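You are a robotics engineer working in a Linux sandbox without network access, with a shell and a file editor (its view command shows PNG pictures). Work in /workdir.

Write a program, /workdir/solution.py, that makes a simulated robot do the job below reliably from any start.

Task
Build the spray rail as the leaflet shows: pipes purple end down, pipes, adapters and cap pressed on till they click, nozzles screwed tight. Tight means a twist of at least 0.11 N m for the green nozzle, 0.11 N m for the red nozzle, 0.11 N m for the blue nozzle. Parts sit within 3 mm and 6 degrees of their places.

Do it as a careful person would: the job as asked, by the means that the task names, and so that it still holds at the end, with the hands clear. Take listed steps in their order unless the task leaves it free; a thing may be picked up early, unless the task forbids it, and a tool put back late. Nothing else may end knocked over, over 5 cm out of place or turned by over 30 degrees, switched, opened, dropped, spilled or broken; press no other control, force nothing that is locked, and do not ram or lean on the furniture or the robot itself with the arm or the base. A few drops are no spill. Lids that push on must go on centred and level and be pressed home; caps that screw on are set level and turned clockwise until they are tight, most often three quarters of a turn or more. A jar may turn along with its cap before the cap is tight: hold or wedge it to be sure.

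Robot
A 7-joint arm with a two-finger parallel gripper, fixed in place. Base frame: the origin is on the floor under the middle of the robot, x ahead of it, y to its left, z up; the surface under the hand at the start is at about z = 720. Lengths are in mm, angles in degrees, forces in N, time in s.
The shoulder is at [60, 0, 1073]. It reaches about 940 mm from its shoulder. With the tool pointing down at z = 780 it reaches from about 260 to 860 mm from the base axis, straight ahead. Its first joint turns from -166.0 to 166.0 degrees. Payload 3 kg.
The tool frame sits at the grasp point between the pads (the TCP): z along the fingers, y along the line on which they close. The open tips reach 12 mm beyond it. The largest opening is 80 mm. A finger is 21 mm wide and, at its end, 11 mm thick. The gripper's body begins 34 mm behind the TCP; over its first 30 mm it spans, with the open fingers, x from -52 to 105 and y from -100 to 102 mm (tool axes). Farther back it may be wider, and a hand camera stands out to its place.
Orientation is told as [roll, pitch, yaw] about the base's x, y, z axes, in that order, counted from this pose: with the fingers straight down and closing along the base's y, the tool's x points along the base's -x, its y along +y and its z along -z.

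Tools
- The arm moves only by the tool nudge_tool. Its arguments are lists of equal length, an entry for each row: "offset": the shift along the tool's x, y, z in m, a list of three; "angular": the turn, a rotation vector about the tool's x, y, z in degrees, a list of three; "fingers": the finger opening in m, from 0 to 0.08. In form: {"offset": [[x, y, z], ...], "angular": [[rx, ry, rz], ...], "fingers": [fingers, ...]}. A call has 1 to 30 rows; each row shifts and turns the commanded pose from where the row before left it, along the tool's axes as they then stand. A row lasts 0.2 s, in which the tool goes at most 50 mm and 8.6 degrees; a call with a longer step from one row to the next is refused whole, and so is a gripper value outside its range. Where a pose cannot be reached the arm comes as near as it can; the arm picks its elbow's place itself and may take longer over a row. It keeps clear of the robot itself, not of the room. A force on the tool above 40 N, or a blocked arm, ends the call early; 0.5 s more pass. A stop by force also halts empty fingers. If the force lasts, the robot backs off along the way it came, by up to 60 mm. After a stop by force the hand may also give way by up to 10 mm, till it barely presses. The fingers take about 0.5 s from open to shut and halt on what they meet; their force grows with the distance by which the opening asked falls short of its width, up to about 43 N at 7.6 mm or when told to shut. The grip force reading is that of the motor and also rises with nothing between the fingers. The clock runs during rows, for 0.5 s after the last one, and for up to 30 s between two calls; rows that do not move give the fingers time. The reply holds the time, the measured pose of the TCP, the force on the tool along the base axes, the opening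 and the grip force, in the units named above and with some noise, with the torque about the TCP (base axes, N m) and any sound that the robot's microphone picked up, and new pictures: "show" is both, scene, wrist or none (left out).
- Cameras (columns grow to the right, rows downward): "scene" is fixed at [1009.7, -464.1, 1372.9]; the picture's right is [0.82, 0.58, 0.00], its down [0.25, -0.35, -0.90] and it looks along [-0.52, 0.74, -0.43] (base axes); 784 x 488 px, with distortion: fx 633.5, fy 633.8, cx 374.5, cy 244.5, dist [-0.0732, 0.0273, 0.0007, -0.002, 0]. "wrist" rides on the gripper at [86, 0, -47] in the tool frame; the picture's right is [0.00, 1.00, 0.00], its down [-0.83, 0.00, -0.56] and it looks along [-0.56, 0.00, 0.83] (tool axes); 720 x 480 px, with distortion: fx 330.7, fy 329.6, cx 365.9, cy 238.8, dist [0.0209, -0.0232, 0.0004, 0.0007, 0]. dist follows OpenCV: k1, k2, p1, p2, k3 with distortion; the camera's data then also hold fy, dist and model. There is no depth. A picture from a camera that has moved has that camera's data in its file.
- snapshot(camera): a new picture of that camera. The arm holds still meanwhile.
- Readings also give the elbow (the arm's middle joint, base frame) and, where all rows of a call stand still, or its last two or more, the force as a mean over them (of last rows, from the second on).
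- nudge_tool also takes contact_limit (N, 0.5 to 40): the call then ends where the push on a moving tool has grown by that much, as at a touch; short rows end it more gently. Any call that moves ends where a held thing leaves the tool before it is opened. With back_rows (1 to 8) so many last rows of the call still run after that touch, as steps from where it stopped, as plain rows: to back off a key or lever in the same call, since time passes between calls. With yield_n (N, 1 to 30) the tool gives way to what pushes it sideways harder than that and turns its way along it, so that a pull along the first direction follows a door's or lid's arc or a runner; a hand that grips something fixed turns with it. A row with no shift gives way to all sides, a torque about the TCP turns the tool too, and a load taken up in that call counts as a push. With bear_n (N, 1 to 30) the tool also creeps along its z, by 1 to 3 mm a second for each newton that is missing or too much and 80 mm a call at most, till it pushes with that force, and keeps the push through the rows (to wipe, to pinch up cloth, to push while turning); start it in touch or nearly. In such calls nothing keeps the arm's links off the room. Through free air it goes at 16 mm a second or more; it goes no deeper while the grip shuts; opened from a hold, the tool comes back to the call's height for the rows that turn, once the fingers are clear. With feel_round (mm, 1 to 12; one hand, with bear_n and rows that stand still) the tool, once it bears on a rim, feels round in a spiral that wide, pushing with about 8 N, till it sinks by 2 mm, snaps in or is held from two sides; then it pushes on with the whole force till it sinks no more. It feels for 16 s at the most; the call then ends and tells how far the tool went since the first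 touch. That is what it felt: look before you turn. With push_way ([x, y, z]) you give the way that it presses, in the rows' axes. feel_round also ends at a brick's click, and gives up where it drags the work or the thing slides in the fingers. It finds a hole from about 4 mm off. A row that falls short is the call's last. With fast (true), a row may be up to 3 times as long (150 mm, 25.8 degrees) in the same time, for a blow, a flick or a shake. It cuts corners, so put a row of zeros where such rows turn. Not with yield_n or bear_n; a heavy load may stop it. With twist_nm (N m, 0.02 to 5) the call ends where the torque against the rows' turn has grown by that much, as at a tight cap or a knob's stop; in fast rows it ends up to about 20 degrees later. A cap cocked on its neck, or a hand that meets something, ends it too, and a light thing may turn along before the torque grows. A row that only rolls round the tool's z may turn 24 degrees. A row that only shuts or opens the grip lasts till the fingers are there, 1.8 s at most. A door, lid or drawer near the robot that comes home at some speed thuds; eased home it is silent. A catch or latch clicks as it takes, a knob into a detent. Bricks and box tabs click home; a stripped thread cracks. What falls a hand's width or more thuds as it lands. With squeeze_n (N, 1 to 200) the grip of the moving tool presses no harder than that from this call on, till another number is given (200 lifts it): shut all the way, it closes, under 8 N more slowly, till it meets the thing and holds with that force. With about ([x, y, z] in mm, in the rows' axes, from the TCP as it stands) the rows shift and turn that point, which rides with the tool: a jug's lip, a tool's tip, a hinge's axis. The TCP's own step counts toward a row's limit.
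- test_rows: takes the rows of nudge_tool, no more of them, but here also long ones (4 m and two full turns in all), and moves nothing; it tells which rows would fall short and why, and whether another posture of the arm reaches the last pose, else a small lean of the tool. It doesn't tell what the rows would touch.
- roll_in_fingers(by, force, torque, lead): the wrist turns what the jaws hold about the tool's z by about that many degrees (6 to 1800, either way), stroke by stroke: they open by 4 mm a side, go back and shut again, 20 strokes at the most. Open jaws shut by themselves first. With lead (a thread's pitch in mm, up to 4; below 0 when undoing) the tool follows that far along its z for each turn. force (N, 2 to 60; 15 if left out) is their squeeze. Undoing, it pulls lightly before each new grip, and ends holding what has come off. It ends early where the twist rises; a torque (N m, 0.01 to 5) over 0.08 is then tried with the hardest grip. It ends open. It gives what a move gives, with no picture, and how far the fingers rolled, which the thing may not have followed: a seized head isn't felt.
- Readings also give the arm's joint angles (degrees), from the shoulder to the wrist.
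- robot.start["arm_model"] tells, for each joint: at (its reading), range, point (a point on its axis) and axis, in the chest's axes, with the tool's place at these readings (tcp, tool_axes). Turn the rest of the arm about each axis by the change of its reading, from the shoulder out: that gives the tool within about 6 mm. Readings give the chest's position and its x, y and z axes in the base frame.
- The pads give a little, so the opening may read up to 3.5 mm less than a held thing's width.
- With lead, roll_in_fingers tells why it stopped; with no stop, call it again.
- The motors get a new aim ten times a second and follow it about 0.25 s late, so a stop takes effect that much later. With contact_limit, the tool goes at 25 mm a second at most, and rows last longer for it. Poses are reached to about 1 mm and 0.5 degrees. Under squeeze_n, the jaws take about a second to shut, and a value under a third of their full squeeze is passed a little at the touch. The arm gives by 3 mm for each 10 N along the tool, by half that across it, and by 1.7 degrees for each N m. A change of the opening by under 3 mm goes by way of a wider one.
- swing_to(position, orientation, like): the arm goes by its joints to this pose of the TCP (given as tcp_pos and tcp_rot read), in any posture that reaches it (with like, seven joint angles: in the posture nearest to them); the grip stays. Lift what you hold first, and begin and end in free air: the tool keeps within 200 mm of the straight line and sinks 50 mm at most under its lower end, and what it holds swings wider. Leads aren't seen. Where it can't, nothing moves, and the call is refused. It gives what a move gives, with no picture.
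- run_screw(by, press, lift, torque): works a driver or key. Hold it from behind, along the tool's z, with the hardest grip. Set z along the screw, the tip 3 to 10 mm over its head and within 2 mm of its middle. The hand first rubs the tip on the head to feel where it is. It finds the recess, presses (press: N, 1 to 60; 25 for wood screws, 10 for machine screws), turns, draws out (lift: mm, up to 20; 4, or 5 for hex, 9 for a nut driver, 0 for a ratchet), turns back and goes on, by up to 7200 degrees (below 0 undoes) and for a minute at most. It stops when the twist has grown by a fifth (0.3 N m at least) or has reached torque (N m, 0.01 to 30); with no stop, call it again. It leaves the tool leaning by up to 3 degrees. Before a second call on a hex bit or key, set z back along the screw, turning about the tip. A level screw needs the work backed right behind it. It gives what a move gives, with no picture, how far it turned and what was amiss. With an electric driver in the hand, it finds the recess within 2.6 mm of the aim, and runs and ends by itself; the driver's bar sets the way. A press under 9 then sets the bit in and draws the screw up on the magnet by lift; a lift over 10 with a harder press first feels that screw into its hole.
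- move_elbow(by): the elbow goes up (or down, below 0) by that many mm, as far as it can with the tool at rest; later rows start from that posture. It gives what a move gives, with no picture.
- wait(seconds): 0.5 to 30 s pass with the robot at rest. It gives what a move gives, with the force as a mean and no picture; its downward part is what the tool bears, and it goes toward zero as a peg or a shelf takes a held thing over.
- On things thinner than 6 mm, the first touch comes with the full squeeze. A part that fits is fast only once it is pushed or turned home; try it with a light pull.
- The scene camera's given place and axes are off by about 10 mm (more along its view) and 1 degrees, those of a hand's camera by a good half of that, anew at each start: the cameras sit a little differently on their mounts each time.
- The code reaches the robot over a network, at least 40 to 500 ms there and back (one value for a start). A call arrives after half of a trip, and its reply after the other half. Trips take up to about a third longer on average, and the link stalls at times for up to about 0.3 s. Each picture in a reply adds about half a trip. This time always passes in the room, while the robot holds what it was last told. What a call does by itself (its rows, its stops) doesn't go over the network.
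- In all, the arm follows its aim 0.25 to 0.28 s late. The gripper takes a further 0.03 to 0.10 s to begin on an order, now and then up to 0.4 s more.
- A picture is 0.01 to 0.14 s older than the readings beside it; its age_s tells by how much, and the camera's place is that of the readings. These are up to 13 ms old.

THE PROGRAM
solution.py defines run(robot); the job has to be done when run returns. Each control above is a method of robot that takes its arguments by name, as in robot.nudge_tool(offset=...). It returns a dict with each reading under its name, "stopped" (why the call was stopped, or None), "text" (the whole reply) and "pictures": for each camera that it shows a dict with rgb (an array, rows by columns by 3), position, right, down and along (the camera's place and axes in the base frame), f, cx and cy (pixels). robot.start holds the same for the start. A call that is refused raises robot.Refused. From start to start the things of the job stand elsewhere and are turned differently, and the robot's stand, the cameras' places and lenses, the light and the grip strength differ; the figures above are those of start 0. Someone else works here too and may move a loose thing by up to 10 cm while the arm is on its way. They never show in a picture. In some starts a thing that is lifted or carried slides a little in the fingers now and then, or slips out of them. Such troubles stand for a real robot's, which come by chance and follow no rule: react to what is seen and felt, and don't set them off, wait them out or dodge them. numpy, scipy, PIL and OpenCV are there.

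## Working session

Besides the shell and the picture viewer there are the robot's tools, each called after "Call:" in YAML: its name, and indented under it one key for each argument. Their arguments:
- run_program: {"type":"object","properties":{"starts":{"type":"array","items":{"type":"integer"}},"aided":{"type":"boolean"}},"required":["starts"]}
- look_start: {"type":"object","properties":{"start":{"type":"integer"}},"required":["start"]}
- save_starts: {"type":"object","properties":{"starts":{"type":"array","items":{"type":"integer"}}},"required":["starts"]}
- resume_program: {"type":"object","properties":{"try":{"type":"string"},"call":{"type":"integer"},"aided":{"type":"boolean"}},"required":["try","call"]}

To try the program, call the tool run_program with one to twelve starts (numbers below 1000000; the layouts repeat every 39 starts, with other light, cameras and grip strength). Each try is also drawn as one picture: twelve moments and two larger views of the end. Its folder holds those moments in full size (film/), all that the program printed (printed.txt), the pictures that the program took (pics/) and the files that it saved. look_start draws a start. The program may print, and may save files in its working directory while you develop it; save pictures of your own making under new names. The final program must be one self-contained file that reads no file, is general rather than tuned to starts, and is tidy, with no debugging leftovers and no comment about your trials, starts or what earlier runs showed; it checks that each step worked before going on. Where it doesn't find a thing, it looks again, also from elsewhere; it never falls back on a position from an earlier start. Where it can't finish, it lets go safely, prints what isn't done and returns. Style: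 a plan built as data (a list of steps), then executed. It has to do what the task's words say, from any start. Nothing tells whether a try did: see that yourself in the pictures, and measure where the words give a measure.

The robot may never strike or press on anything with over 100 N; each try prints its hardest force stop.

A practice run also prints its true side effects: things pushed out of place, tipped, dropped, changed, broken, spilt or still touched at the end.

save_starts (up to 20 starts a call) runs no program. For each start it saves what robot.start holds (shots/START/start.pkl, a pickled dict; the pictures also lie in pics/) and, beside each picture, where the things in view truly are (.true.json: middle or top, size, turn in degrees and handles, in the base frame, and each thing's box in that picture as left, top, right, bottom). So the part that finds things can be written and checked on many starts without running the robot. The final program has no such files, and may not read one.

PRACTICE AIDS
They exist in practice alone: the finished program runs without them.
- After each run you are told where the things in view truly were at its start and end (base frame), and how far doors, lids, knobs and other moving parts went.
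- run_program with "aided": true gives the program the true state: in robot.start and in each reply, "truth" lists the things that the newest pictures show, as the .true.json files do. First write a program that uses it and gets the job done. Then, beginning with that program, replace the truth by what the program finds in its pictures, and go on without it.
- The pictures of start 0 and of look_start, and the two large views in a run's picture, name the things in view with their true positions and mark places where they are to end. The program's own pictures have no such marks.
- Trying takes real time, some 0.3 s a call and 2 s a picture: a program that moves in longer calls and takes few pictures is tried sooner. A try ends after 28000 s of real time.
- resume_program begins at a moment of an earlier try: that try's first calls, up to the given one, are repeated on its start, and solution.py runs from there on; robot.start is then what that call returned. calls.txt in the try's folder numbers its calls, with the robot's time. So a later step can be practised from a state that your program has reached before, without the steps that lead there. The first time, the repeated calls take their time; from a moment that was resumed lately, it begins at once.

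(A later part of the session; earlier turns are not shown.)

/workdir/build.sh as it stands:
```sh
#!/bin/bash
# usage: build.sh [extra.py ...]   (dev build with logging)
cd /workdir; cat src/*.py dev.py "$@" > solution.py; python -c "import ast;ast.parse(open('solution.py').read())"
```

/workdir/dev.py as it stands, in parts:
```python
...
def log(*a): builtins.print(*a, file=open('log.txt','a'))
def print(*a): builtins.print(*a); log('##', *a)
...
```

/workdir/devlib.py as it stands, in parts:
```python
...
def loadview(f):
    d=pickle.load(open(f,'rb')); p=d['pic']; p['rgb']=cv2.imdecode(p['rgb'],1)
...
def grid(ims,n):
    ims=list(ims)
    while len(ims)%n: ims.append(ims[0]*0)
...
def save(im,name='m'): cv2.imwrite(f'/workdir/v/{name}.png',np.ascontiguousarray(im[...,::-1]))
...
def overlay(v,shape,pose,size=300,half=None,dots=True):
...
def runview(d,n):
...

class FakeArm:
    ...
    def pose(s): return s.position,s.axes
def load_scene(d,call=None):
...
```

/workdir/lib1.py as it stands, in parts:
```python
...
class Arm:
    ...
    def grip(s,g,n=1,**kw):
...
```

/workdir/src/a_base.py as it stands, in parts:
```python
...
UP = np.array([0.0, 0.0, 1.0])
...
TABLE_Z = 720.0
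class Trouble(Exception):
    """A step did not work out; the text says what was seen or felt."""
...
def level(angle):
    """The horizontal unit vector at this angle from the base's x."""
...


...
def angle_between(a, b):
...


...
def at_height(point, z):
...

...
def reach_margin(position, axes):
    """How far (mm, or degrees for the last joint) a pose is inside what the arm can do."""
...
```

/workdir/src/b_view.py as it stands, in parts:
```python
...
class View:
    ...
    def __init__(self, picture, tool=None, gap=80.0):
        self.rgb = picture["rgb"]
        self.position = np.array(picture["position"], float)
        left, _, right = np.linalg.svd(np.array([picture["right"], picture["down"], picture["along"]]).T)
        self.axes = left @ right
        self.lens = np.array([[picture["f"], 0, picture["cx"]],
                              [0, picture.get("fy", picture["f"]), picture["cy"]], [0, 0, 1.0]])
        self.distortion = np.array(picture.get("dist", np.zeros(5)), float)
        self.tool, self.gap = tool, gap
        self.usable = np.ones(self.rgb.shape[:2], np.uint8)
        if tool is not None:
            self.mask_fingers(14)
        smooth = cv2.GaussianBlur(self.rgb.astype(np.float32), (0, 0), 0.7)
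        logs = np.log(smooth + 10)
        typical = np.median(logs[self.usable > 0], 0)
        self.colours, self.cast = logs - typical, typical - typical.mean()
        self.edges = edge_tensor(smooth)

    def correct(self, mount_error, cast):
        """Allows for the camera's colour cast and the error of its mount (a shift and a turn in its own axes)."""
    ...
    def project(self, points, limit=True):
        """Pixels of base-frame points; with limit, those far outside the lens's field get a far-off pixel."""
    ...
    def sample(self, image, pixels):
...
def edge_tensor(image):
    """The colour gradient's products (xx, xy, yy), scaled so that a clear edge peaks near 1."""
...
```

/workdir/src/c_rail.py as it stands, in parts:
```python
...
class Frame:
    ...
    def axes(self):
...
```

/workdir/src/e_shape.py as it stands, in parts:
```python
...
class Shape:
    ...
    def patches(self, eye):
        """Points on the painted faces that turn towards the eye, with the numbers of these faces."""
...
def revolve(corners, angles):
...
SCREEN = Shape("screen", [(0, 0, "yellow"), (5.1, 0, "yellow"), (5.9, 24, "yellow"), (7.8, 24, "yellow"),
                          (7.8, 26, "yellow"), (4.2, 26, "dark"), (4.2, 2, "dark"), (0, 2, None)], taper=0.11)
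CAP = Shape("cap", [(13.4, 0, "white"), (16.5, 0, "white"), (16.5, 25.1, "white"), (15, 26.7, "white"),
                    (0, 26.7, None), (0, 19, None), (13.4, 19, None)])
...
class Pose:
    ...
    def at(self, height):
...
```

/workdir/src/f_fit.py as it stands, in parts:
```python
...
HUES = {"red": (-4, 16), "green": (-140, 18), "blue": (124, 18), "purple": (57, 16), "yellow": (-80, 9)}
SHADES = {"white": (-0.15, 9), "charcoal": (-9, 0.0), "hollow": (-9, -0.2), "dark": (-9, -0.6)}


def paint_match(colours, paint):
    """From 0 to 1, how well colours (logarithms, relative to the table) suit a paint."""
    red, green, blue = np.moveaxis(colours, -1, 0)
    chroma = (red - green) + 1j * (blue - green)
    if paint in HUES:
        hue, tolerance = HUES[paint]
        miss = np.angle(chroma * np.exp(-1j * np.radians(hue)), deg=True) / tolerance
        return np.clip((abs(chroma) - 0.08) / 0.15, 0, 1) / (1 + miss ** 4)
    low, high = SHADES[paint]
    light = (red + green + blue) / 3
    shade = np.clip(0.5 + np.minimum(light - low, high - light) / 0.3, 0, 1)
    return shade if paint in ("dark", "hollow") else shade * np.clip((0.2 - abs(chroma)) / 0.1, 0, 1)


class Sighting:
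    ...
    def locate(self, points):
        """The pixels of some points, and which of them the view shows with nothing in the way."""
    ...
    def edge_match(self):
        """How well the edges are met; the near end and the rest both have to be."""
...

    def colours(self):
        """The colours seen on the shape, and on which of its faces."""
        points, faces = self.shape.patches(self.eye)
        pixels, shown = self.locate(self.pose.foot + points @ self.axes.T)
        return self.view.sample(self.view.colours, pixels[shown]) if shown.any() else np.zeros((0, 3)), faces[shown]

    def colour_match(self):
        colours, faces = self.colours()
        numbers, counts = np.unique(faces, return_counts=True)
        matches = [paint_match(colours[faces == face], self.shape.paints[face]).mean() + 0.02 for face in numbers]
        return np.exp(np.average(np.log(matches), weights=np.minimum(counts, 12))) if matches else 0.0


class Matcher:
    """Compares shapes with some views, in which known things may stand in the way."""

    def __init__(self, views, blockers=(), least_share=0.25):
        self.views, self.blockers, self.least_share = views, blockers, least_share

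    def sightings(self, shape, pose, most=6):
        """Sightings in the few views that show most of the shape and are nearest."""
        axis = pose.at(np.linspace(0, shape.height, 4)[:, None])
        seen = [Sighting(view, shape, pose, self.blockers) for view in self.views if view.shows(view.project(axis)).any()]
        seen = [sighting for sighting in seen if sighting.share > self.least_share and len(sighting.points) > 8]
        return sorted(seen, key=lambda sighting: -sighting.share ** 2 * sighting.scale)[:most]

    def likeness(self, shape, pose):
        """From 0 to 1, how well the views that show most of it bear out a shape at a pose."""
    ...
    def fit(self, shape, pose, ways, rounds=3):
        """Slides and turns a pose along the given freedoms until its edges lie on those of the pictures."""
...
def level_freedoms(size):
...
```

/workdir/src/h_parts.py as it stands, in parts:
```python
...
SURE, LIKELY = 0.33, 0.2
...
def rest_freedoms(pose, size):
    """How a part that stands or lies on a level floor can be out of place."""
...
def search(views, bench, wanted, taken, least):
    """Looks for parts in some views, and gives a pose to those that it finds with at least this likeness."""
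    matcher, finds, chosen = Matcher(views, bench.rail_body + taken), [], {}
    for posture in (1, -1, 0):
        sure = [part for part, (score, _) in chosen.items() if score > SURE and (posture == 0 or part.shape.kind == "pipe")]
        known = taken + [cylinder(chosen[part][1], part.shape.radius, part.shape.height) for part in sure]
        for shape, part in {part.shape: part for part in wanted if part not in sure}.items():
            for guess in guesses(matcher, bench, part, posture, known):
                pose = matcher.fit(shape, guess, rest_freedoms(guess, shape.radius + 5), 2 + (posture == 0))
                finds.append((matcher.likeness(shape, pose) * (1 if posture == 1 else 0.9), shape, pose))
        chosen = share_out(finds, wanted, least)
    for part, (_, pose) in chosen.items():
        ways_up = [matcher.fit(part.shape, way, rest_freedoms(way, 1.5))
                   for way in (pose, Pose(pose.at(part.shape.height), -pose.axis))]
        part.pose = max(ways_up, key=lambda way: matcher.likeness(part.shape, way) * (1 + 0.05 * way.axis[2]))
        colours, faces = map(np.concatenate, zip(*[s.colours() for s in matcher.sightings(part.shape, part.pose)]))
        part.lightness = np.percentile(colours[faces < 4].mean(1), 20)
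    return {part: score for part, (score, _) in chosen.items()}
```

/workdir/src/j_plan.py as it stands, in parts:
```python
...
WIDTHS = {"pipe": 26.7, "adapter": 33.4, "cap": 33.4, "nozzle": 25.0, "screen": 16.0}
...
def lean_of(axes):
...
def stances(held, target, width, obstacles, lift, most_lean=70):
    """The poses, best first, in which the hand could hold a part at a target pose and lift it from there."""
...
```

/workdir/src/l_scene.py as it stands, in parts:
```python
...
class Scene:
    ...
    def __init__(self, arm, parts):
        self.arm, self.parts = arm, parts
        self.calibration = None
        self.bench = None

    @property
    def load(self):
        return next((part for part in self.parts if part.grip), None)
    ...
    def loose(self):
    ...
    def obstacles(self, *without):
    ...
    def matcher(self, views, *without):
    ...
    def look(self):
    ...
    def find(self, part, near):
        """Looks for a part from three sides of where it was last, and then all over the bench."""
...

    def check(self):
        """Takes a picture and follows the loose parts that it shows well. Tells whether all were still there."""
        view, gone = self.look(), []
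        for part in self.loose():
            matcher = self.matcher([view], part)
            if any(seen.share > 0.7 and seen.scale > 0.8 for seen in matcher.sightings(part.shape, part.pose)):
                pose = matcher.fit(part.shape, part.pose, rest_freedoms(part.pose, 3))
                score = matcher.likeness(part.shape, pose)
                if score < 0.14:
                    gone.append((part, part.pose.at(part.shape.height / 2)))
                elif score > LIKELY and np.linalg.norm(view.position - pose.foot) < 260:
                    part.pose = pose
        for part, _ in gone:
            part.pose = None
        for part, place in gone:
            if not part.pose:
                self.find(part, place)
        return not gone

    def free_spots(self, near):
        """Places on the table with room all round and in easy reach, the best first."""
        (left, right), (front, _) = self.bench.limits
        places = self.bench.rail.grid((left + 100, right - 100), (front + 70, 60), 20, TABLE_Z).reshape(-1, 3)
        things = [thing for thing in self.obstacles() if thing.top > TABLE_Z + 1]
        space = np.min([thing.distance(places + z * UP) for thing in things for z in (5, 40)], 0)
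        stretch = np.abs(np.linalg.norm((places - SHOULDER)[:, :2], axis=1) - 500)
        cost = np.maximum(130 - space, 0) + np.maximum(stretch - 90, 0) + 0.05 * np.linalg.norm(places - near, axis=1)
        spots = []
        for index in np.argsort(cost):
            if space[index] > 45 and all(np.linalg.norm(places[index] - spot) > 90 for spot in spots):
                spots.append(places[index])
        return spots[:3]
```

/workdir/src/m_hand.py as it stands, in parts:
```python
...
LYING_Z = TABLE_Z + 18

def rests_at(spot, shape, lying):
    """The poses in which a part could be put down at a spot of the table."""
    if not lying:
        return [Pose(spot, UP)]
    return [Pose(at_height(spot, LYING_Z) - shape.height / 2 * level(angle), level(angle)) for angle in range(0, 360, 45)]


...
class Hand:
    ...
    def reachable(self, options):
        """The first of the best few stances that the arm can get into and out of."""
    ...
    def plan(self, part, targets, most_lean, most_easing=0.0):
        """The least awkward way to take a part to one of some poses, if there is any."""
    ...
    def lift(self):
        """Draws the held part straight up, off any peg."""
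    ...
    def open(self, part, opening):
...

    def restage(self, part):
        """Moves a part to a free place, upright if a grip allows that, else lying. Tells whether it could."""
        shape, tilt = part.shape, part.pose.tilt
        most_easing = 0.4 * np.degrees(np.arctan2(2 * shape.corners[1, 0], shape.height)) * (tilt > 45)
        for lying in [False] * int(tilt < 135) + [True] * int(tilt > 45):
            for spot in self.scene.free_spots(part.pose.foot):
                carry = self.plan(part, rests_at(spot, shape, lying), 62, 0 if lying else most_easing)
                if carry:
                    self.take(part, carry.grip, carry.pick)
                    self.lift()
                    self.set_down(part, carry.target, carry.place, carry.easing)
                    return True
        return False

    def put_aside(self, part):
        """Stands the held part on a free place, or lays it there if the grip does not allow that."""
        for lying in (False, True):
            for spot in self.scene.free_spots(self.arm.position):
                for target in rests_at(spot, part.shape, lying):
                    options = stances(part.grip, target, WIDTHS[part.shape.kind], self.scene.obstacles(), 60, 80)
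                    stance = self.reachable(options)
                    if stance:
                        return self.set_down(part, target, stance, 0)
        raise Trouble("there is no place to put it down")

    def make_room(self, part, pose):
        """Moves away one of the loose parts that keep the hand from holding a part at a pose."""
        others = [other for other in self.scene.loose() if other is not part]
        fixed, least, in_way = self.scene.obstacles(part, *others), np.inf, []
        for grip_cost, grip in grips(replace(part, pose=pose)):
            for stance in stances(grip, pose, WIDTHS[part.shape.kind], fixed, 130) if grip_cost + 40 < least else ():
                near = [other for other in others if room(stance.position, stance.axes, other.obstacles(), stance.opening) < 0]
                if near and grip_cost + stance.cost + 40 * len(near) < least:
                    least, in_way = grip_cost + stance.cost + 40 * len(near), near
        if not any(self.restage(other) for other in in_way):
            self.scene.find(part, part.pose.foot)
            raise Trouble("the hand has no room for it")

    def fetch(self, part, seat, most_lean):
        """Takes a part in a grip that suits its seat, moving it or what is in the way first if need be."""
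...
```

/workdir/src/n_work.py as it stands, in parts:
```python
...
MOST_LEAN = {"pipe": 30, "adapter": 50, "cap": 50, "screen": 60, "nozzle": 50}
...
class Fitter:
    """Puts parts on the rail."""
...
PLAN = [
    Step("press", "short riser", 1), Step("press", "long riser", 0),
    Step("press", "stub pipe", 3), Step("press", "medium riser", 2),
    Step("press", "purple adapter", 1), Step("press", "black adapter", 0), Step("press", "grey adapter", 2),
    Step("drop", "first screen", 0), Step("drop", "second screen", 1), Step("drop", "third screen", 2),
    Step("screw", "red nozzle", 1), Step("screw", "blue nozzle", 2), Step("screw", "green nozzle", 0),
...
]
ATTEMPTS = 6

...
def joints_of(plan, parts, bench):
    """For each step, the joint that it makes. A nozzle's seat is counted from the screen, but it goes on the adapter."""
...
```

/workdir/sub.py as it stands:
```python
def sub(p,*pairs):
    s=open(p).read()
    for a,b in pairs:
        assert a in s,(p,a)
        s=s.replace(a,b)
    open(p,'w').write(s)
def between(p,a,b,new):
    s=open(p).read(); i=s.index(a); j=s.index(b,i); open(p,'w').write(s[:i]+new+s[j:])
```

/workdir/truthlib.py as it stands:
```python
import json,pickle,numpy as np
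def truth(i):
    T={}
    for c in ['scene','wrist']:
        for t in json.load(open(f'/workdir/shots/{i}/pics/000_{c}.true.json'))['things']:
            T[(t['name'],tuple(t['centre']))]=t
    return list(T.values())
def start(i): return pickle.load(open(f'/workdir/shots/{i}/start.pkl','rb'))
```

```bash
cd /workdir; echo == 6; ./sl 028_start6 190 | grep -v "HELD\|MATE\|ABOVE" | head -50; echo == 15; ./sl 028_start15 190 | grep -A16 "STEP medium"
```

```text
== 6
   SEARCH cpu 38 missing []
     > grey adapter 0.28 [173.6, 466.6, 741.0] tilt 0 light -0.56
   BENCH [307.3, 562.1, 793.0] -45.0 [[-560.0, 596.0], [-292.0, 428.0]] [[211.8, 657.6], [275.5, 593.9], [339.1, 530.3], [402.8, 466.7]] [-0.99 -0.22  0.21  0.34  0.24 -0.22]
   PLAN purple adapter cpu 7.8 None
   PLAN purple adapter cpu 6.9 None
   PLAN purple adapter cpu 8.0 None
   PLAN long riser cpu 0.4 cost 2.5 grip [0.0, 0.0, 114.0] slant 0 easing 0 pick h130 lean 0 open 43 place h70 lean 0 open 43
   GRIP long riser [-0.1, -0.0, 113.7] [0.0, 0.0, -100.0] TRUE [110.0, 765.0, 792.0] tilt 0 err [-0.9, 0.3, 0.5]
   PLAN purple adapter cpu 5.6 cost 63.4 grip [4.8, -0.0, 24.9] slant 20 easing 0 pick h70 lean 20 open 49 place h60 lean 20 open 49
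   GRIP purple adapter [4.2, 0.0, 24.9] [-33.9, -0.0, -94.1] TRUE [177.0, 838.0, 741.0] tilt 0 err [-0.6, -0.4, 0.0]
   PLAN first screen cpu 13.5 None
   PLAN first screen cpu 12.0 None
   PLAN first screen cpu 11.8 None
   PLAN short riser cpu 0.4 cost 0.3 grip [0.0, 0.0, 64.0] slant 0 easing 0 pick h90 lean 0 open 43 place h140 lean 0 open 43
   GRIP short riser [0.4, -0.0, 63.6] [0.2, 0.0, -100.0] TRUE [349.0, 632.0, 757.0] tilt 0 err [-1.9, -0.1, 0.5]
   PLAN first screen cpu 7.5 cost 22.5 grip [-2.6, 0.0, 29.9] slant 5 easing 0 pick h50 lean 5 open 32 place h240 lean 5 open 32
   GRIP first screen [-2.1, 0.0, 30.6] [9.2, 0.0, -99.6] TRUE [413.0, 609.0, 733.0] tilt 0 err [-0.5, 0.3, -0.0]
   SEARCH cpu 15 missing ['first screen']
   SEARCH cpu 38 missing ['first screen']
   SEARCH cpu 25 missing ['first screen']
   CHECK False pip 0.40 ada 0.38 noz 0.40 scr 0.13
== STEP short riser call 208 real 17:30:50
   PLAN short riser cpu 1.3 cost 4.1 grip [0.0, 0.0, 64.0] slant 0 easing 0 pick h140 lean 0 open 43 place h120 lean 0 open 43
   GRIP short riser [0.7, 0.0, 64.7] [-0.7, 0.0, -100.0] TRUE [51.0, 503.0, 757.0] tilt 0 err [-0.2, -0.3, 0.5]
== STEP long riser call 239 real 17:31:42
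   PLAN long riser cpu 0.3 cost 0.0 grip [0.0, 0.0, 114.0] slant 0 easing 0 pick h70 lean 0 open 43 place h120 lean 0 open 43
   GRIP long riser [0.5, -0.0, 114.7] [0.2, 0.0, -100.0] TRUE [589.0, 221.0, 782.0] tilt 0 err [-0.7, -0.2, 0.5]
== STEP stub pipe call 268 real 17:32:15
   PLAN stub pipe cpu 4.5 cost 17.8 grip [0.0, 0.0, 41.0] slant 0 easing 0 pick h190 lean 0 open 43 place h100 lean 0 open 43
   GRIP stub pipe [-0.5, -0.0, 41.6] [0.3, 0.0, -100.0] TRUE [56.0, 614.0, 746.0] tilt 0 err [-0.2, -0.5, 0.0]
== STEP medium riser call 298 real 17:33:00
   PLAN medium riser cpu 0.5 cost 0.3 grip [0.0, 0.0, 89.0] slant 0 easing 0 pick h160 lean 0 open 43 place h110 lean 0 open 43
   GRIP medium riser [-1.1, 0.0, 88.7] [0.3, -0.0, -100.0] TRUE [109.0, 629.0, 770.0] tilt 0 err [0.2, -0.4, 0.0]
== STEP purple adapter call 329 real 17:33:37
   PLAN purple adapter cpu 1.2 cost 7.7 grip [0.0, 0.0, 20.0] slant 0 easing 0 pick h60 lean 0 open 49 place h110 lean 0 open 49
   GRIP purple adapter [0.1, -0.0, 20.0] [-0.2, 0.0, -100.0] TRUE [463.0, 123.0, 741.0] tilt 0 err [-1.5, 0.3, 0.0]
== STEP black adapter call 359 real 17:34:23
   PLAN black adapter cpu 1.0 cost 7.8 grip [0.0, 0.0, 20.0] slant 0 easing 0 pick h100 lean 0 open 49 place h120 lean 0 open 49
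   GRIP black adapter [-0.2, 0.0, 19.4] [0.0, 0.0, -100.0] TRUE [234.0, 274.0, 741.0] tilt 0 err [-0.2, -1.2, 0.0]
== STEP grey adapter call 389 real 17:35:00
   PLAN grey adapter cpu 1.0 cost 7.7 grip [0.0, 0.0, 20.0] slant 0 easing 0 pick h120 lean 0 open 49 place h110 lean 0 open 49
   GRIP grey adapter [-0.2, 0.0, 19.2] [0.5, -0.0, -100.0] TRUE [174.0, 467.0, 741.0] tilt 0 err [0.8, -1.0, 0.0]
== STEP first screen call 417 real 17:35:46
   SEARCH cpu 6 missing ['first screen']
   SEARCH cpu 29 missing ['first screen']
   SEARCH cpu 33 missing ['first screen']
## Stopped: the first screen could not be fitted
## Not done: first screen, second screen, third screen, red nozzle, blue nozzle, green nozzle, flush cap
== 15
== STEP medium riser call 171 real 17:26:34
   PLAN medium riser cpu 1.4 cost 12.0 grip [-15.5, 0.0, 87.6] slant 10 easing 0 pick h250 lean 10 open 43 place h90 lean 10 open 43
   SEARCH cpu 2 missing []
     > flush cap 0.50 [87.6, 611.7, 733.4] tilt 0 light -0.07
   CHECK False pip 0.49 cap 0.11
## medium riser: something has been moved
   PLAN medium riser cpu 1.5 cost 12.0 grip [-15.5, 0.0, 87.6] slant 10 easing 0 pick h250 lean 10 open 43 place h90 lean 10 open 43
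   SEARCH cpu 2 missing []
     > flush cap 0.51 [87.5, 611.7, 733.4] tilt 0 light -0.07
   CHECK False pip 0.51 cap 0.12
## medium riser: something has been moved
   PLAN medium riser cpu 1.6 cost 12.0 grip [-15.5, 0.0, 87.6] slant 10 easing 0 pick h250 lean 10 open 43 place h90 lean 10 open 43
   SEARCH cpu 2 missing []
     > flush cap 0.53 [87.6, 611.7, 733.4] tilt 0 light -0.06
   CHECK False pip 0.49 cap 0.11
## medium riser: something has been moved
   PLAN medium riser cpu 1.8 cost 12.0 grip [-15.5, 0.0, 87.6] slant 10 easing 0 pick h250 lean 10 open 43 place h90 lean 10 open 43
```

```bash
cd /workdir; ./sl 028_start13 200 | head -64
```

```text
   SEARCH cpu 38 missing []
     > short riser 0.40 [161.5, 694.4, 733.4] tilt 90 light -0.34
   BENCH [378.6, 491.4, 793.0] -45.0 [[-556.0, 596.0], [-292.0, 432.0]] [[283.0, 586.8], [346.7, 523.2], [410.4, 459.6], [474.1, 396.0]] [-0.58  2.08 -1.2   0.45  0.15 -0.22]
== STEP short riser call 33 real 17:20:20
   PLAN short riser cpu 0.3 None
   PLAN short riser cpu 2.0 None
   PLAN short riser cpu 2.3 None
   PLAN short riser cpu 2.3 None
   PLAN short riser cpu 5.3 None
   PLAN short riser cpu 4.8 None
   PLAN short riser cpu 4.7 None
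   PLAN grey adapter cpu 1.1 cost 7.0 grip [0.0, 0.0, 20.0] slant 0 easing 0 pick h40 lean 0 open 49 place h50 lean 0 open 49
   SEARCH cpu 3 missing []
     > grey adapter 0.34 [73.5, 734.5, 741.0] tilt 0 light -0.71
   CHECK False pip 0.45 pip 0.59 ada 0.05
## short riser: something has been moved
   PLAN short riser cpu 0.3 None
   PLAN short riser cpu 1.7 None
   PLAN short riser cpu 1.7 None
   PLAN short riser cpu 1.8 None
   PLAN short riser cpu 3.6 None
   PLAN short riser cpu 4.2 None
   PLAN short riser cpu 4.6 None
   PLAN long riser cpu 0.3 cost 0.0 grip [0.0, 0.0, 114.0] slant 0 easing 0 pick h120 lean 0 open 43 place h60 lean 0 open 43
   GRIP long riser [-0.3, 0.0, 113.7] [0.0, -0.0, -100.0] TRUE [256.0, 706.0, 792.0] tilt 0 err [0.0, 0.8, 0.5]
   HELD long riser [-0.3, -0.0, 113.7] [0.0, -0.0, -100.0] pip 0.24 pip 0.24 pip 0.24 pip 0.24 TRUE [634.0, 120.0, 822.0] tilt 1 err [1.0, -0.6, 0.6]
   PLAN short riser cpu 0.3 None
   PLAN short riser cpu 1.3 None
   PLAN short riser cpu 1.3 None
   PLAN short riser cpu 1.6 None
   PLAN short riser cpu 2.0 cost 15.9 grip [37.5, -0.0, 10.0] slant 90 easing 0 pick h122 lean 0 open 43 place h45 lean 0 open 43
   GRIP short riser [37.4, 0.0, 9.9] [-100.0, -0.0, -0.3] TRUE [161.0, 695.0, 733.0] tilt 90 err [0.0, 0.3, 0.4]
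   HELD short riser [37.4, -0.0, 9.7] [-100.0, 0.0, -0.3] pip 0.35 pip 0.36 pip 0.34 pip 0.36 TRUE [522.0, 36.0, 778.0] tilt 90 err [-0.0, -0.0, -0.3]
   PLAN short riser cpu 0.5 None
   PLAN short riser cpu 2.4 None
   PLAN short riser cpu 2.5 None
   PLAN short riser cpu 2.5 None
   PLAN short riser cpu 2.0 cost 5.6 grip [37.5, -0.0, 10.0] slant 90 easing 0 pick h44 lean 0 open 43 place h90 lean 0 open 43
   GRIP short riser [37.6, 0.0, 10.0] [-100.0, -0.0, -0.3] TRUE [523.0, 32.0, 733.0] tilt 90 err [0.3, 0.2, 0.3]
   HELD short riser [37.5, -0.0, 10.2] [-100.0, 0.0, -0.3] pip 0.31 pip 0.30 pip 0.30 pip 0.33 TRUE [309.0, 332.0, 777.0] tilt 90 err [-0.4, 0.4, 0.4]
   PLAN short riser cpu 0.5 None
   PLAN short riser cpu 2.2 None
   PLAN short riser cpu 2.8 None
   PLAN short riser cpu 2.6 None
   PLAN short riser cpu 1.7 cost 5.8 grip [37.5, -0.0, 10.0] slant 90 easing 0 pick h88 lean 0 open 43 place h45 lean 0 open 43
   GRIP short riser [37.9, 0.0, 10.2] [-100.0, -0.0, -0.2] TRUE [306.0, 331.0, 733.0] tilt 90 err [0.3, -0.1, 0.3]
   HELD short riser [37.9, 0.0, 9.9] [-100.0, -0.0, -0.2] pip 0.31 pip 0.34 pip 0.34 pip 0.35 TRUE [521.0, 35.0, 779.0] tilt 90 err [-0.1, -0.0, 0.1]
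   PLAN short riser cpu 0.6 None
   PLAN short riser cpu 2.5 None
   PLAN short riser cpu 2.3 None
   PLAN short riser cpu 2.7 None
   PLAN short riser cpu 1.9 cost 5.6 grip [37.5, -0.0, 10.0] slant 90 easing 0 pick h44 lean 0 open 43 place h90 lean 0 open 43
   GRIP short riser [37.6, 0.0, 10.0] [-100.0, 0.0, 0.0] TRUE [516.0, 42.0, 733.0] tilt 90 err [1.1, -0.8, 0.4]
   HELD short riser [37.6, -0.0, 10.0] [-100.0, -0.0, 0.0] pip 0.32 pip 0.33 pip 0.31 pip 0.35 TRUE [310.0, 331.0, 778.0] tilt 90 err [-0.1, 0.0, -0.1]
   PLAN short riser cpu 0.7 None
   PLAN short riser cpu 3.1 None
   PLAN short riser cpu 3.0 None
   PLAN short riser cpu 3.2 None
   PLAN short riser cpu 2.0 cost 5.6 grip [37.5, -0.0, 10.0] slant 90 easing 0 pick h91 lean 0 open 43 place h45 lean 0 open 43
   GRIP short riser [37.7, 0.0, 10.2] [-100.0, 0.0, -0.0] TRUE [309.0, 332.0, 733.0] tilt 90 err [-0.2, 0.3, 0.4]
   HELD short riser [37.7, 0.0, 10.7] [-100.0, -0.0, -0.0] pip 0.36 pip 0.31 pip 0.31 pip 0.30 TRUE [521.0, 35.0, 779.0] tilt 90 err [0.7, 0.3, -0.4]
## short riser: it cannot be taken in a grip that suits its place
   PLAN short riser cpu 0.5 None
   PLAN short riser cpu 2.6 None
```

```bash
cd /workdir; grep -n "snap\|CHECK\|SEARCH" runs/028_start6/log.txt | sed -n '20,60p' | tr '\n' ' ' | cut -c1-1200; echo;  grep -n "snap\|CHECK" runs/028_start15/log.txt | grep -B4 -m1 "cap 0.11"; ls runs/028_start6/v*.pkl | tail -1
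```

```text
85:   snap 16 86:   CHECK True ada 0.41 89:   snap 17 90:   CHECK True ada 0.41 101:   snap 18 108:   snap 19 109:   CHECK True ada 0.43 cap 0.38 noz 0.32 117:   snap 20 118:   CHECK True pip 0.59 scr 0.46 121:   snap 21 122:   CHECK True pip 0.56 scr 0.54 133:   snap 22 140:   snap 23 141:   CHECK True pip 0.45 pip 0.53 pip 0.57 146:   snap 24 147:   CHECK True noz 0.47 scr 0.53 scr 0.35 150:   snap 25 151:   CHECK True noz 0.45 scr 0.58 scr 0.45 162:   snap 26 169:   snap 27 174:   snap 28 177:   snap 29 181:   snap 30 182:   SEARCH cpu 15 missing ['first screen'] 186:   snap 31 189:   snap 32 192:   snap 33 195:   snap 34 198:   snap 35 201:   snap 36 204:   snap 37 207:   snap 38 210:   snap 39 213:   snap 40 214:   SEARCH cpu 38 missing ['first screen'] 217:   snap 41 220:   snap 42 223:   snap 43 226:   snap 44 229:   snap 45 232:   snap 46 

215:   snap 32
219:   snap 33
222:   snap 34
225:   snap 35
228:   CHECK False pip 0.49 cap 0.11
runs/028_start6/v101.pkl
```

```bash
cd /workdir; cat > t.py <<'E'
from devlib import *
d='/workdir/runs/028_start6'
ims=[]; pose=Pose(np.array([122.,548,720]),UP)
vs=[runview(d,n) for n in (26,27,28,29,30)]+[runview(d,n) for n in (79,80,81)]
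for v in vs:
    m=Matcher([v]); p=m.fit(SCREEN,pose,level_freedoms(3)); s=m.sightings(SCREEN,p)
    print(v.who,[np.round((x.share,x.scale,x.edge_match(),x.colour_match()),2) for x in s],p.foot)
    ims.append(overlay(v,SCREEN,p,260,half=50,dots=False))
v=runview('/workdir/runs/028_start15',32); pose=Pose(np.array([87.6,611.7,720]),UP); s=Matcher([v]).sightings(CAP,pose); print([np.round((x.share,x.scale,x.edge_match(),x.colour_match()),2) for x in s])
ims+=[overlay(v,CAP,pose,260,half=60,dots=False),overlay(v,CAP,pose,260,half=60)]
save(grid(ims,5))
E
rm -f v/m.png; python t.py
```

```text
picture<look<hover<set_down [array([1.  , 2.42, 0.14, 0.02])] [123.23 545.46 720.  ]
picture<look<check<set_down [array([1.  , 2.19, 0.58, 0.23])] [121.88 548.23 720.  ]
picture<look<look_from<find [array([1.  , 0.98, 0.48, 0.19])] [121.82 548.34 720.  ]
picture<look<look_from<find [array([1.  , 0.99, 0.39, 0.17])] [122.18 548.52 720.  ]
picture<look<look_from<find [array([1.  , 0.99, 0.45, 0.24])] [121.47 548.18 720.  ]
picture<look<look_from<find [array([1.  , 1.  , 0.35, 0.28])] [121.82 548.71 720.  ]
picture<look<look_from<find [array([1.  , 0.84, 0.35, 0.47])] [121.47 548.71 720.  ]
picture<look<look_from<find [array([1.  , 0.79, 0.39, 0.39])] [122.   548.52 720.  ]
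[array([1.  , 0.86, 0.38, 0.3 ])]
```

View /workdir/v/m.png

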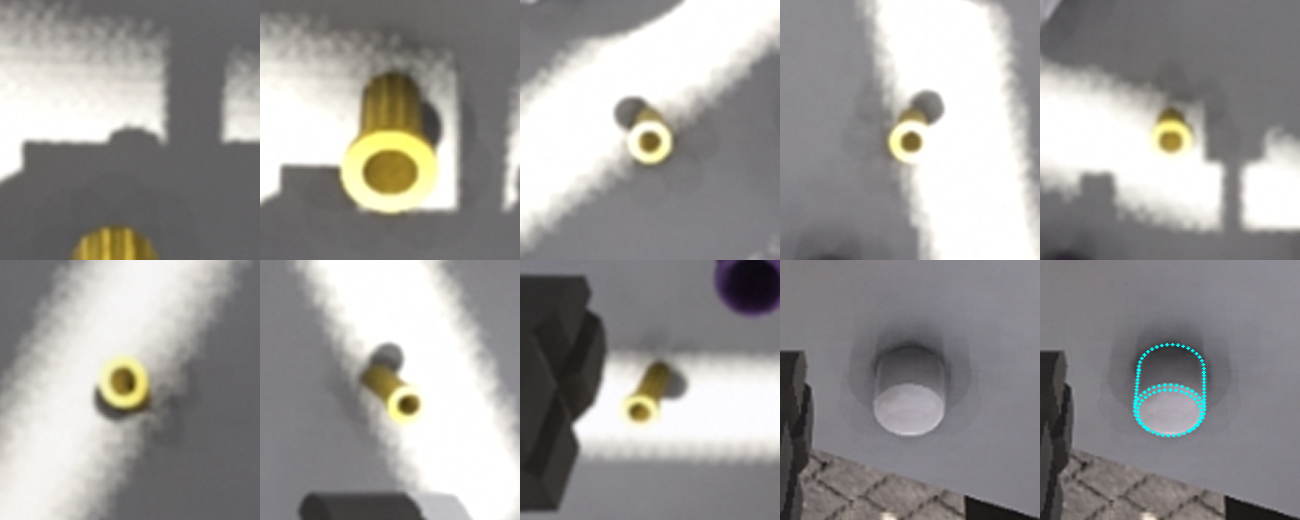

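```bash
cd /workdir; cat > bench_like.py <<'E'
# likeness at the true places in the survey views, and in the check views
from devlib import *
from multiprocessing import Pool
def one(d):
    try: sc,parts=load_scene(d,0)
    except Exception as e: return []
    D='/workdir/runs/'+d; vs=[]
    for n in range(1,14):
        P=pickle.load(open(f'{D}/v{n:03d}.pkl','rb'))
        if 'survey_views' in P['who']: vs.append(loadview(f'{D}/v{n:03d}.pkl').correct(*sc.calibration))
    out=[]
    for p in sc.parts:
        if p.pose: out.append((round(sc.matcher(vs,p).likeness(p.shape,p.pose),2),d,p.name))
    return out
if __name__=='__main__':
    ds=sorted(os.path.basename(os.path.dirname(f)) for f in glob.glob('/workdir/runs/*/state_0.pk'))
    r=sum(Pool(2).map(one,ds),[]); print(len(ds),len(r))
    for k in ('riser','stub','adapter','cap','nozzle','screen'):
        x=sorted(q for q in r if k in q[2]); print(k,'median',x[len(x)//2][0],[(float(a),b[:3]+'_'+b[9:],c[:5]) for a,b,c in x[:5]])
E
python bench_like.py; cat > e1.py <<'E'
from sub import *
sub('src/b_view.py',("""        self.edges = edge_tensor(smooth)
""","""        self.glare = np.clip((smooth.max(-1) - 225) / 20, 0, 1)
        self.edges = edge_tensor(smooth)
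"""))
sub('src/f_fit.py',
('SHADES = {"white": (-0.15, 9), ','SHADES = {"white": (-0.15, 9), "pale": (-0.5, 9), '),
('''def paint_match(colours, paint):
    """From 0 to 1, how well colours (logarithms, relative to the table) suit a paint."""''','''def paint_match(colours, paint, glare=0.0):
    """From 0 to 1, how well colours (logarithms, relative to the table) suit a paint. Glare bleaches a hue."""'''),
("""deg=True) / tolerance
        return np.clip((abs(chroma) - 0.08) / 0.15, 0, 1) / (1 + miss ** 4)""","""deg=True) / (tolerance + 15 * glare)
        return np.clip((abs(chroma) - 0.08 + 0.06 * glare) / (0.15 - 0.1 * glare), 0, 1) / (1 + miss ** 4)"""))
between('src/f_fit.py','    def colours(self):','class Matcher','''    def colours(self):
        """The colours seen on the shape, the glare there, and on which of its faces."""
        points, faces = self.shape.patches(self.eye)
        pixels, shown = self.locate(self.pose.foot + points @ self.axes.T)
        if not shown.any():
            return np.zeros((0, 3)), np.zeros(0), faces[shown]
        return self.view.sample(self.view.colours, pixels[shown]), self.view.sample(self.view.glare, pixels[shown]), faces[shown]

    def is_sunlit(self):
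        around = self.pose.foot + revolve([[[self.shape.radius + 6, 0]], [[self.shape.radius - 2, self.shape.height]]],
                                          np.linspace(0, 2 * np.pi, 16, endpoint=False)) @ self.axes.T
        return self.view.sample(self.view.glare, self.view.project(around)).mean(1).max() > 0.25

    def colour_match(self):
        """How well all faces show their paints; in a patch of sunlight they may all be lighter."""
        colours, glare, faces = self.colours()
        numbers, counts = np.unique(faces, return_counts=True)
        best = 0.0
        for light, trust in [(0.0, 1.0), (0.7, 0.85)][:1 + self.is_sunlit()] if len(faces) else ():
            matches = [paint_match(colours[faces == face] - light, self.shape.paints[face], glare[faces == face]).mean()
                       for face in numbers]
            best = max(best, trust * np.exp(np.average(np.log(np.add(matches, 0.02)), weights=np.minimum(counts, 12))))
        return best


''')
sub('src/e_shape.py',('(16.5, 0, "white"), (16.5, 25.1','(16.5, 0, "pale"), (16.5, 25.1'))
sub('src/h_parts.py',("colours, faces = map(","colours, _, faces = map("))
E
python e1.py; python bench_like.py; python t.py
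```

```text
16 224
riser median 0.51 [(0.42, '028_13', 'long '), (0.43, '027_11', 'mediu'), (0.43, '027_13', 'short'), (0.44, '027_13', 'long '), (0.44, '028_13', 'short')]
stub median 0.52 [(0.44, '027_13', 'stub '), (0.45, '027_8', 'stub '), (0.46, '028_13', 'stub '), (0.47, '027_11', 'stub '), (0.49, '028_17', 'stub ')]
adapter median 0.41 [(0.29, '027_6', 'grey '), (0.3, '028_6', 'grey '), (0.31, '028_17', 'grey '), (0.32, '027_8', 'grey '), (0.32, '028_15', 'grey ')]
cap median 0.38 [(0.34, '028_6', 'flush'), (0.36, '027_11', 'flush'), (0.36, '027_6', 'flush'), (0.37, '027_5', 'flush'), (0.37, '027_9', 'flush')]
nozzle median 0.49 [(0.41, '028_15', 'green'), (0.42, '028_1', 'green'), (0.43, '028_17', 'green'), (0.44, '027_9', 'green'), (0.44, '028_15', 'blue ')]
screen median 0.47 [(0.28, '028_17', 'third'), (0.36, '027_6', 'third'), (0.36, '028_6', 'third'), (0.4, '028_16', 'third'), (0.42, '027_14', 'third')]
16 224
riser median 0.51 [(0.42, '028_13', 'long '), (0.43, '027_11', 'mediu'), (0.43, '027_13', 'short'), (0.44, '027_13', 'long '), (0.44, '028_13', 'short')]
stub median 0.52 [(0.44, '027_13', 'stub '), (0.45, '027_8', 'stub '), (0.46, '028_13', 'stub '), (0.47, '027_11', 'stub '), (0.49, '028_17', 'stub ')]
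adapter median 0.41 [(0.31, '028_17', 'grey '), (0.32, '027_8', 'grey '), (0.32, '028_15', 'grey '), (0.33, '027_9', 'grey '), (0.34, '027_6', 'grey ')]
cap median 0.5 [(0.43, '027_11', 'flush'), (0.46, '028_1', 'flush'), (0.46, '028_17', 'flush'), (0.47, '028_6', 'flush'), (0.48, '027_6', 'flush')]
nozzle median 0.49 [(0.41, '028_15', 'green'), (0.42, '028_1', 'green'), (0.43, '028_17', 'green'), (0.44, '027_9', 'green'), (0.44, '028_15', 'blue ')]
screen median 0.47 [(0.38, '028_17', 'third'), (0.4, '028_16', 'third'), (0.41, '027_6', 'third'), (0.41, '028_6', 'third'), (0.42, '027_14', 'third')]
picture<look<hover<set_down [array([1.  , 2.42, 0.14, 0.04])] [123.23 545.46 720.  ]
picture<look<check<set_down [array([1.  , 2.19, 0.58, 0.84])] [121.88 548.23 720.  ]
picture<look<look_from<find [array([1.  , 0.98, 0.48, 0.74])] [121.82 548.34 720.  ]
picture<look<look_from<find [array([1.  , 0.99, 0.39, 0.75])] [122.18 548.52 720.  ]
picture<look<look_from<find [array([1.  , 0.99, 0.45, 0.69])] [121.47 548.18 720.  ]
picture<look<look_from<find [array([1.  , 1.  , 0.35, 0.72])] [121.82 548.71 720.  ]
picture<look<look_from<find [array([1.  , 0.84, 0.35, 0.84])] [121.47 548.71 720.  ]
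picture<look<look_from<find [array([1.  , 0.79, 0.39, 0.8 ])] [122.   548.52 720.  ]
[array([1.  , 0.86, 0.38, 0.77])]
```

```bash
cd /workdir; cat > t1.py <<'E'
from devlib import *
for f in sorted(glob.glob('runs/*/state_0.pk')):
    S=pickle.load(open(f,'rb'))['parts']; print(f[5:-11],'%.2f %.2f'%(S['black adapter'][2],S['grey adapter'][2]),end=' | ')
E
python t1.py; cat src/c_rail.py | head -60
```

```text
027_start11 -1.31 -0.69 | 027_start12 -1.29 -0.78 | 027_start13 -1.22 -0.71 | 027_start14 -1.18 -0.73 | 027_start5 -1.24 -0.73 | 027_start6 -1.20 -0.57 | 027_start8 -1.29 -0.71 | 027_start9 -1.29 -0.73 | 028_start1 -1.21 -0.79 | 028_start13 -1.21 -0.74 | 028_start15 -1.34 -0.81 | 028_start16 -1.34 -0.67 | 028_start17 -1.13 -0.75 | 028_start5 -1.28 -0.74 | 028_start6 -1.22 -0.56 | 028_start9 -1.29 -0.71 | # ---------------------------------------------------------------- finding the rail

SOCKET_OFFSETS = (-135.0, -45.0, 45.0, 135.0)
SOCKET_RIM_Z, SOCKET_FLOOR_Z, RAIL_BOARD_Z = 797.0, 778.0, 738.0


@dataclass
class Frame:
    """A place and a direction on the table. For the rail, u runs from the inlet and v away from its label."""
    middle: np.ndarray
    angle: float

    def point(self, u, v, z=TABLE_Z):
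        u, v, z = (np.asarray(c, float)[..., None] for c in (u, v, z))
        return at_height(self.middle, 0) + u * level(self.angle) + v * level(self.angle + 90) + z * UP

    def local(self, points):
        offset = np.asarray(points) - self.middle
        return offset @ level(self.angle), offset @ level(self.angle + 90)

    @property
    def axes(self):
        return turn(self.angle * UP)

    def grid(self, u_range, v_range, step, z):
        return self.point(*np.meshgrid(np.arange(*u_range, step), np.arange(*v_range, step)), z)


def woodiness(colours):
    """1 for the colour of wood or brass, 0 for grey."""
    red, green, blue = np.moveaxis(colours, -1, 0)
    return np.clip((red - blue - 0.2) / 0.2, 0, 1) * np.clip((green - blue - 0.05) / 0.1, 0, 1)


def seen_as(views, points, measure):
    """The mean of a measure of colour at some points, over the views that show them."""
    total, count = 0, 1e-3
    for view in views:
        pixels = view.project(points)
        shown = view.shows(pixels)
        total, count = total + measure(view.sample(view.colours, pixels)) * shown, count + shown
    return total / count


def mouthness(colours, step):
    """How much each place of a map with cells of this size looks like a socket's light rim round its dark mouth."""
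    radius = np.hypot(*np.mgrid[-7:8, -7:8]) * step
    rim, hole = np.exp(-((radius - 15.2) / 2) ** 2), 1.0 * (radius < 10)
    contrast = cv2.filter2D(colours.mean(-1), -1, rim / rim.sum() - hole / hole.sum())
    return cv2.dilate(contrast.clip(-0.2, 0.6) / 0.6, np.ones((2, 2)))


def find_rail(views):
    """The best place for four mouths in a row over a wooden board, and a score from 0 to 1."""
    step, extent = 3.0, (-1000, 1000)
    plane = Frame(np.zeros(3), 0.0)
    mouth = seen_as(views, plane.grid(extent, extent, step, SOCKET_RIM_Z), lambda colours: mouthness(colours, step))
    wood = cv2.blur(seen_as(views, plane.grid(extent, extent, step, RAIL_BOARD_Z), woodiness), (3, 3))
    rows, columns = np.nonzero(mouth > 0.3)
    first = plane.point(extent[0] + step * columns, extent[0] + step * rows)
```

```bash
cd /workdir; cat > e1.py <<'E'
from sub import *
between('src/l_scene.py','    def check(self):','    def free_spots','''    def check(self):
        """Takes a picture and follows the loose parts that it shows well. Tells whether all were still there."""
        view, gone = self.look(), []
        poorly_shown = [part for part, camera in self.poor_views if np.linalg.norm(camera - view.position) < 25]
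        for part in self.loose():
            matcher = self.matcher([view], part)
            if any(seen.share > 0.7 and seen.scale > 0.8 for seen in matcher.sightings(part.shape, part.pose)):
                pose = matcher.fit(part.shape, part.pose, rest_freedoms(part.pose, 3))
                score = matcher.likeness(part.shape, pose)
                if score < 0.14 and part not in poorly_shown:
                    gone.append((part, part.middle))
                elif score > LIKELY and np.linalg.norm(view.position - pose.foot) < 260:
                    part.pose = pose
        for part, _ in gone:
            part.pose = None
        for part, place in gone:
            if not part.pose:
                self.find(part, place)
            if part.pose and np.linalg.norm(part.middle - place) < 3:
                self.poor_views.append((part, view.position))
        return not gone

''')
sub('src/l_scene.py',("""        self.bench = None

""","""        self.bench = None
        self.poor_views = []

"""),
("def free_spots(self, near):","def free_spots(self, near, most=4):"),("return spots[:3]","return spots[:most]"),
("cost = np.maximum(130 - space, 0) +","cost = np.maximum(130 - space, 0) - 0.1 * np.minimum(space, 250) +"))
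sub('src/h_parts.py',("""    @property
    def top(self):
        return self.pose.at(self.shape.height)
""","""    @property
    def middle(self):
        return self.pose.at(self.shape.height / 2)

    @property
    def top(self):
        return self.pose.at(self.shape.height)
"""))
between('src/m_hand.py','    def restage(','    def put_aside','''    def plan_standing(self, part):
        """A way to stand a part on a free place. One that lies may be let go a little short of upright."""
        shape = part.shape
        most_easing = 0.4 * np.degrees(np.arctan2(2 * shape.corners[1, 0], shape.height)) * (part.pose.tilt > 45)
        return self.plan(part, [Pose(spot, UP) for spot in self.scene.free_spots(part.middle, part)], 62, most_easing)

    def can_stand_from(self, part, rest):
        pose, part.pose = part.pose, Pose(at_height(rest.foot, TABLE_Z + part.shape.radius), rest.axis)
        carry, part.pose = self.plan_standing(part), pose
        return carry is not None

    def plan_laying(self, part):
        """A way to lay a part on a free place so that it can be stood up from there."""
        rests = [rest for spot in self.scene.free_spots(part.middle, part) for rest in lying_at(spot, part.shape)]
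        for _ in range(12):
            carry = self.plan(part, rests, 62)
            if not carry or self.can_stand_from(part, carry.target):
                return carry
            rests = [rest for rest in rests if rest is not carry.target]
        return None

    def restage(self, part):
        """Moves a part to a free place, upright if a grip allows that, else lying. Tells whether it could."""
        carry = self.plan_standing(part) if part.pose.tilt < 135 else None
        if not carry and part.pose.tilt > 45:
            carry = self.plan_laying(part)
        if carry:
            self.take(part, carry.grip, carry.pick)
            self.lift()
            self.set_down(part, carry.target, carry.place, carry.easing)
        return carry is not None

''')
between('src/m_hand.py','def rests_at','@dataclass','''def lying_at(spot, shape):
    """The poses in which a part could be laid down at a spot of the table."""
    return [Pose(at_height(spot, LYING_Z) - shape.height / 2 * level(angle), level(angle)) for angle in range(0, 360, 45)]


''')
between('src/m_hand.py','    def put_aside','    def make_room','''    def put_aside(self, part):
        """Stands the held part on a free place, or lays it there if the grip does not allow that."""
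        spots = self.scene.free_spots(self.arm.position, part)
        for target in [Pose(spot, UP) for spot in spots] + [rest for spot in spots for rest in lying_at(spot, part.shape)]:
            stance = self.reachable(stances(part.grip, target, WIDTHS[part.shape.kind], self.scene.obstacles(), 60, 80))
            if stance:
                return self.set_down(part, target, stance, 0)
        raise Trouble("there is no place to put it down")

''')
sub('src/l_scene.py',("def free_spots(self, near, most=4):","def free_spots(self, near, part):"),("return spots[:most]","return spots[:4]"),
('"""Places on the table with room all round and in easy reach, the best first."""','"""Places on the table for a part, with room all round and in easy reach, the best first."""'),
("things = [thing for thing in self.obstacles() if","things = [thing for thing in self.obstacles(part) if"))
sub('src/n_work.py',("ATTEMPTS = 6","ATTEMPTS = 8"))
E
python e1.py; cat > t.py <<'E'
from devlib import *
def dry2(sc,parts,name):
    F=Fitter(sc.arm,sc); H=F.hand; out=[]
    def take(part,grip,stance): out.append('take %s slant %.0f lean %.0f reach %.0f'%(part.name,angle_between(grip.axis,-UP),lean_of(stance.axes),reach_margin(stance.position,stance.axes))); part.pose=None; part.grip=grip
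    def set_down(part,target,stance,easing): part.pose=Pose(at_height(target.foot,720+part.shape.radius*(target.tilt>45)),target.axis); part.grip=None; out.append('[moved %s tilt %.0f %s]'%(part.name,target.tilt,target.foot.round()))
    H.take=take; H.lift=lambda:None; H.set_down=set_down; sc.find=lambda *a:None
    j=[j for j in joints_of(PLAN,parts,sc.bench) if j.part.name==name][0]; t=time.time()
    try: H.fetch(j.part,j.seat,MOST_LEAN[j.part.shape.kind])
    except Trouble as e: out.append('FAIL %s'%e)
    print('%.0fs'%(time.time()-t),out)
if __name__=='__main__':
  if sys.argv[1]=='a':
    sc,parts=load_scene('027_start9',145); p=parts['stub pipe']; a=level(49+90); p.pose=Pose(np.array([43,842,733.4])-26*a,a); dry2(sc,parts,'stub pipe')
    sc,parts=load_scene('028_start13',0); dry2(sc,parts,'short riser')
  else:
    sc,parts=load_scene('028_start13',0); parts['grey adapter'].pose=Pose(np.array([73,736,720.]),UP); parts['long riser'].pose=Pose(np.array([634,120,720.]),UP); dry2(sc,parts,'short riser')
    sc,parts=load_scene('028_start13',0); parts['grey adapter'].pose=Pose(np.array([73,736,720.]),UP); parts['long riser'].pose=Pose(np.array([634,120,720.]),UP); parts['short riser'].pose=Pose(np.array([522,35,733.4])-37*level(225),level(225)); dry2(sc,parts,'short riser')
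E
(python t.py a & python t.py b; wait)
```

```text
49s ['take short riser slant 90 lean 0 reach 85', '[moved short riser tilt 90 [110. 446. 738.]]', 'take short riser slant 40 lean 50 reach 147', '[moved short riser tilt 0 [508.  49. 720.]]', 'take short riser slant 0 lean 0 reach 149']
8s ['take short riser slant 60 lean 30 reach 134', '[moved short riser tilt 0 [493.  63. 720.]]', 'take short riser slant 0 lean 0 reach 147']
88s ['take stub pipe slant 120 lean 30 reach 7', '[moved stub pipe tilt 90 [458. 132. 738.]]', 'take stub pipe slant 50 lean 40 reach 129', '[moved stub pipe tilt 0 [405. 221. 720.]]', 'take stub pipe slant 0 lean 0 reach 148']
54s ['take grey adapter slant 0 lean 0 reach 60', '[moved grey adapter tilt 0 [635.  63. 720.]]', 'take short riser slant 70 lean 20 reach 8', '[moved short riser tilt 90 [110. 446. 738.]]', 'take short riser slant 40 lean 50 reach 147', '[moved short riser tilt 0 [508.  49. 720.]]', 'take short riser slant 0 lean 0 reach 149']
```

```bash
cd /workdir; ./build.sh
```

```text
(no output)
```

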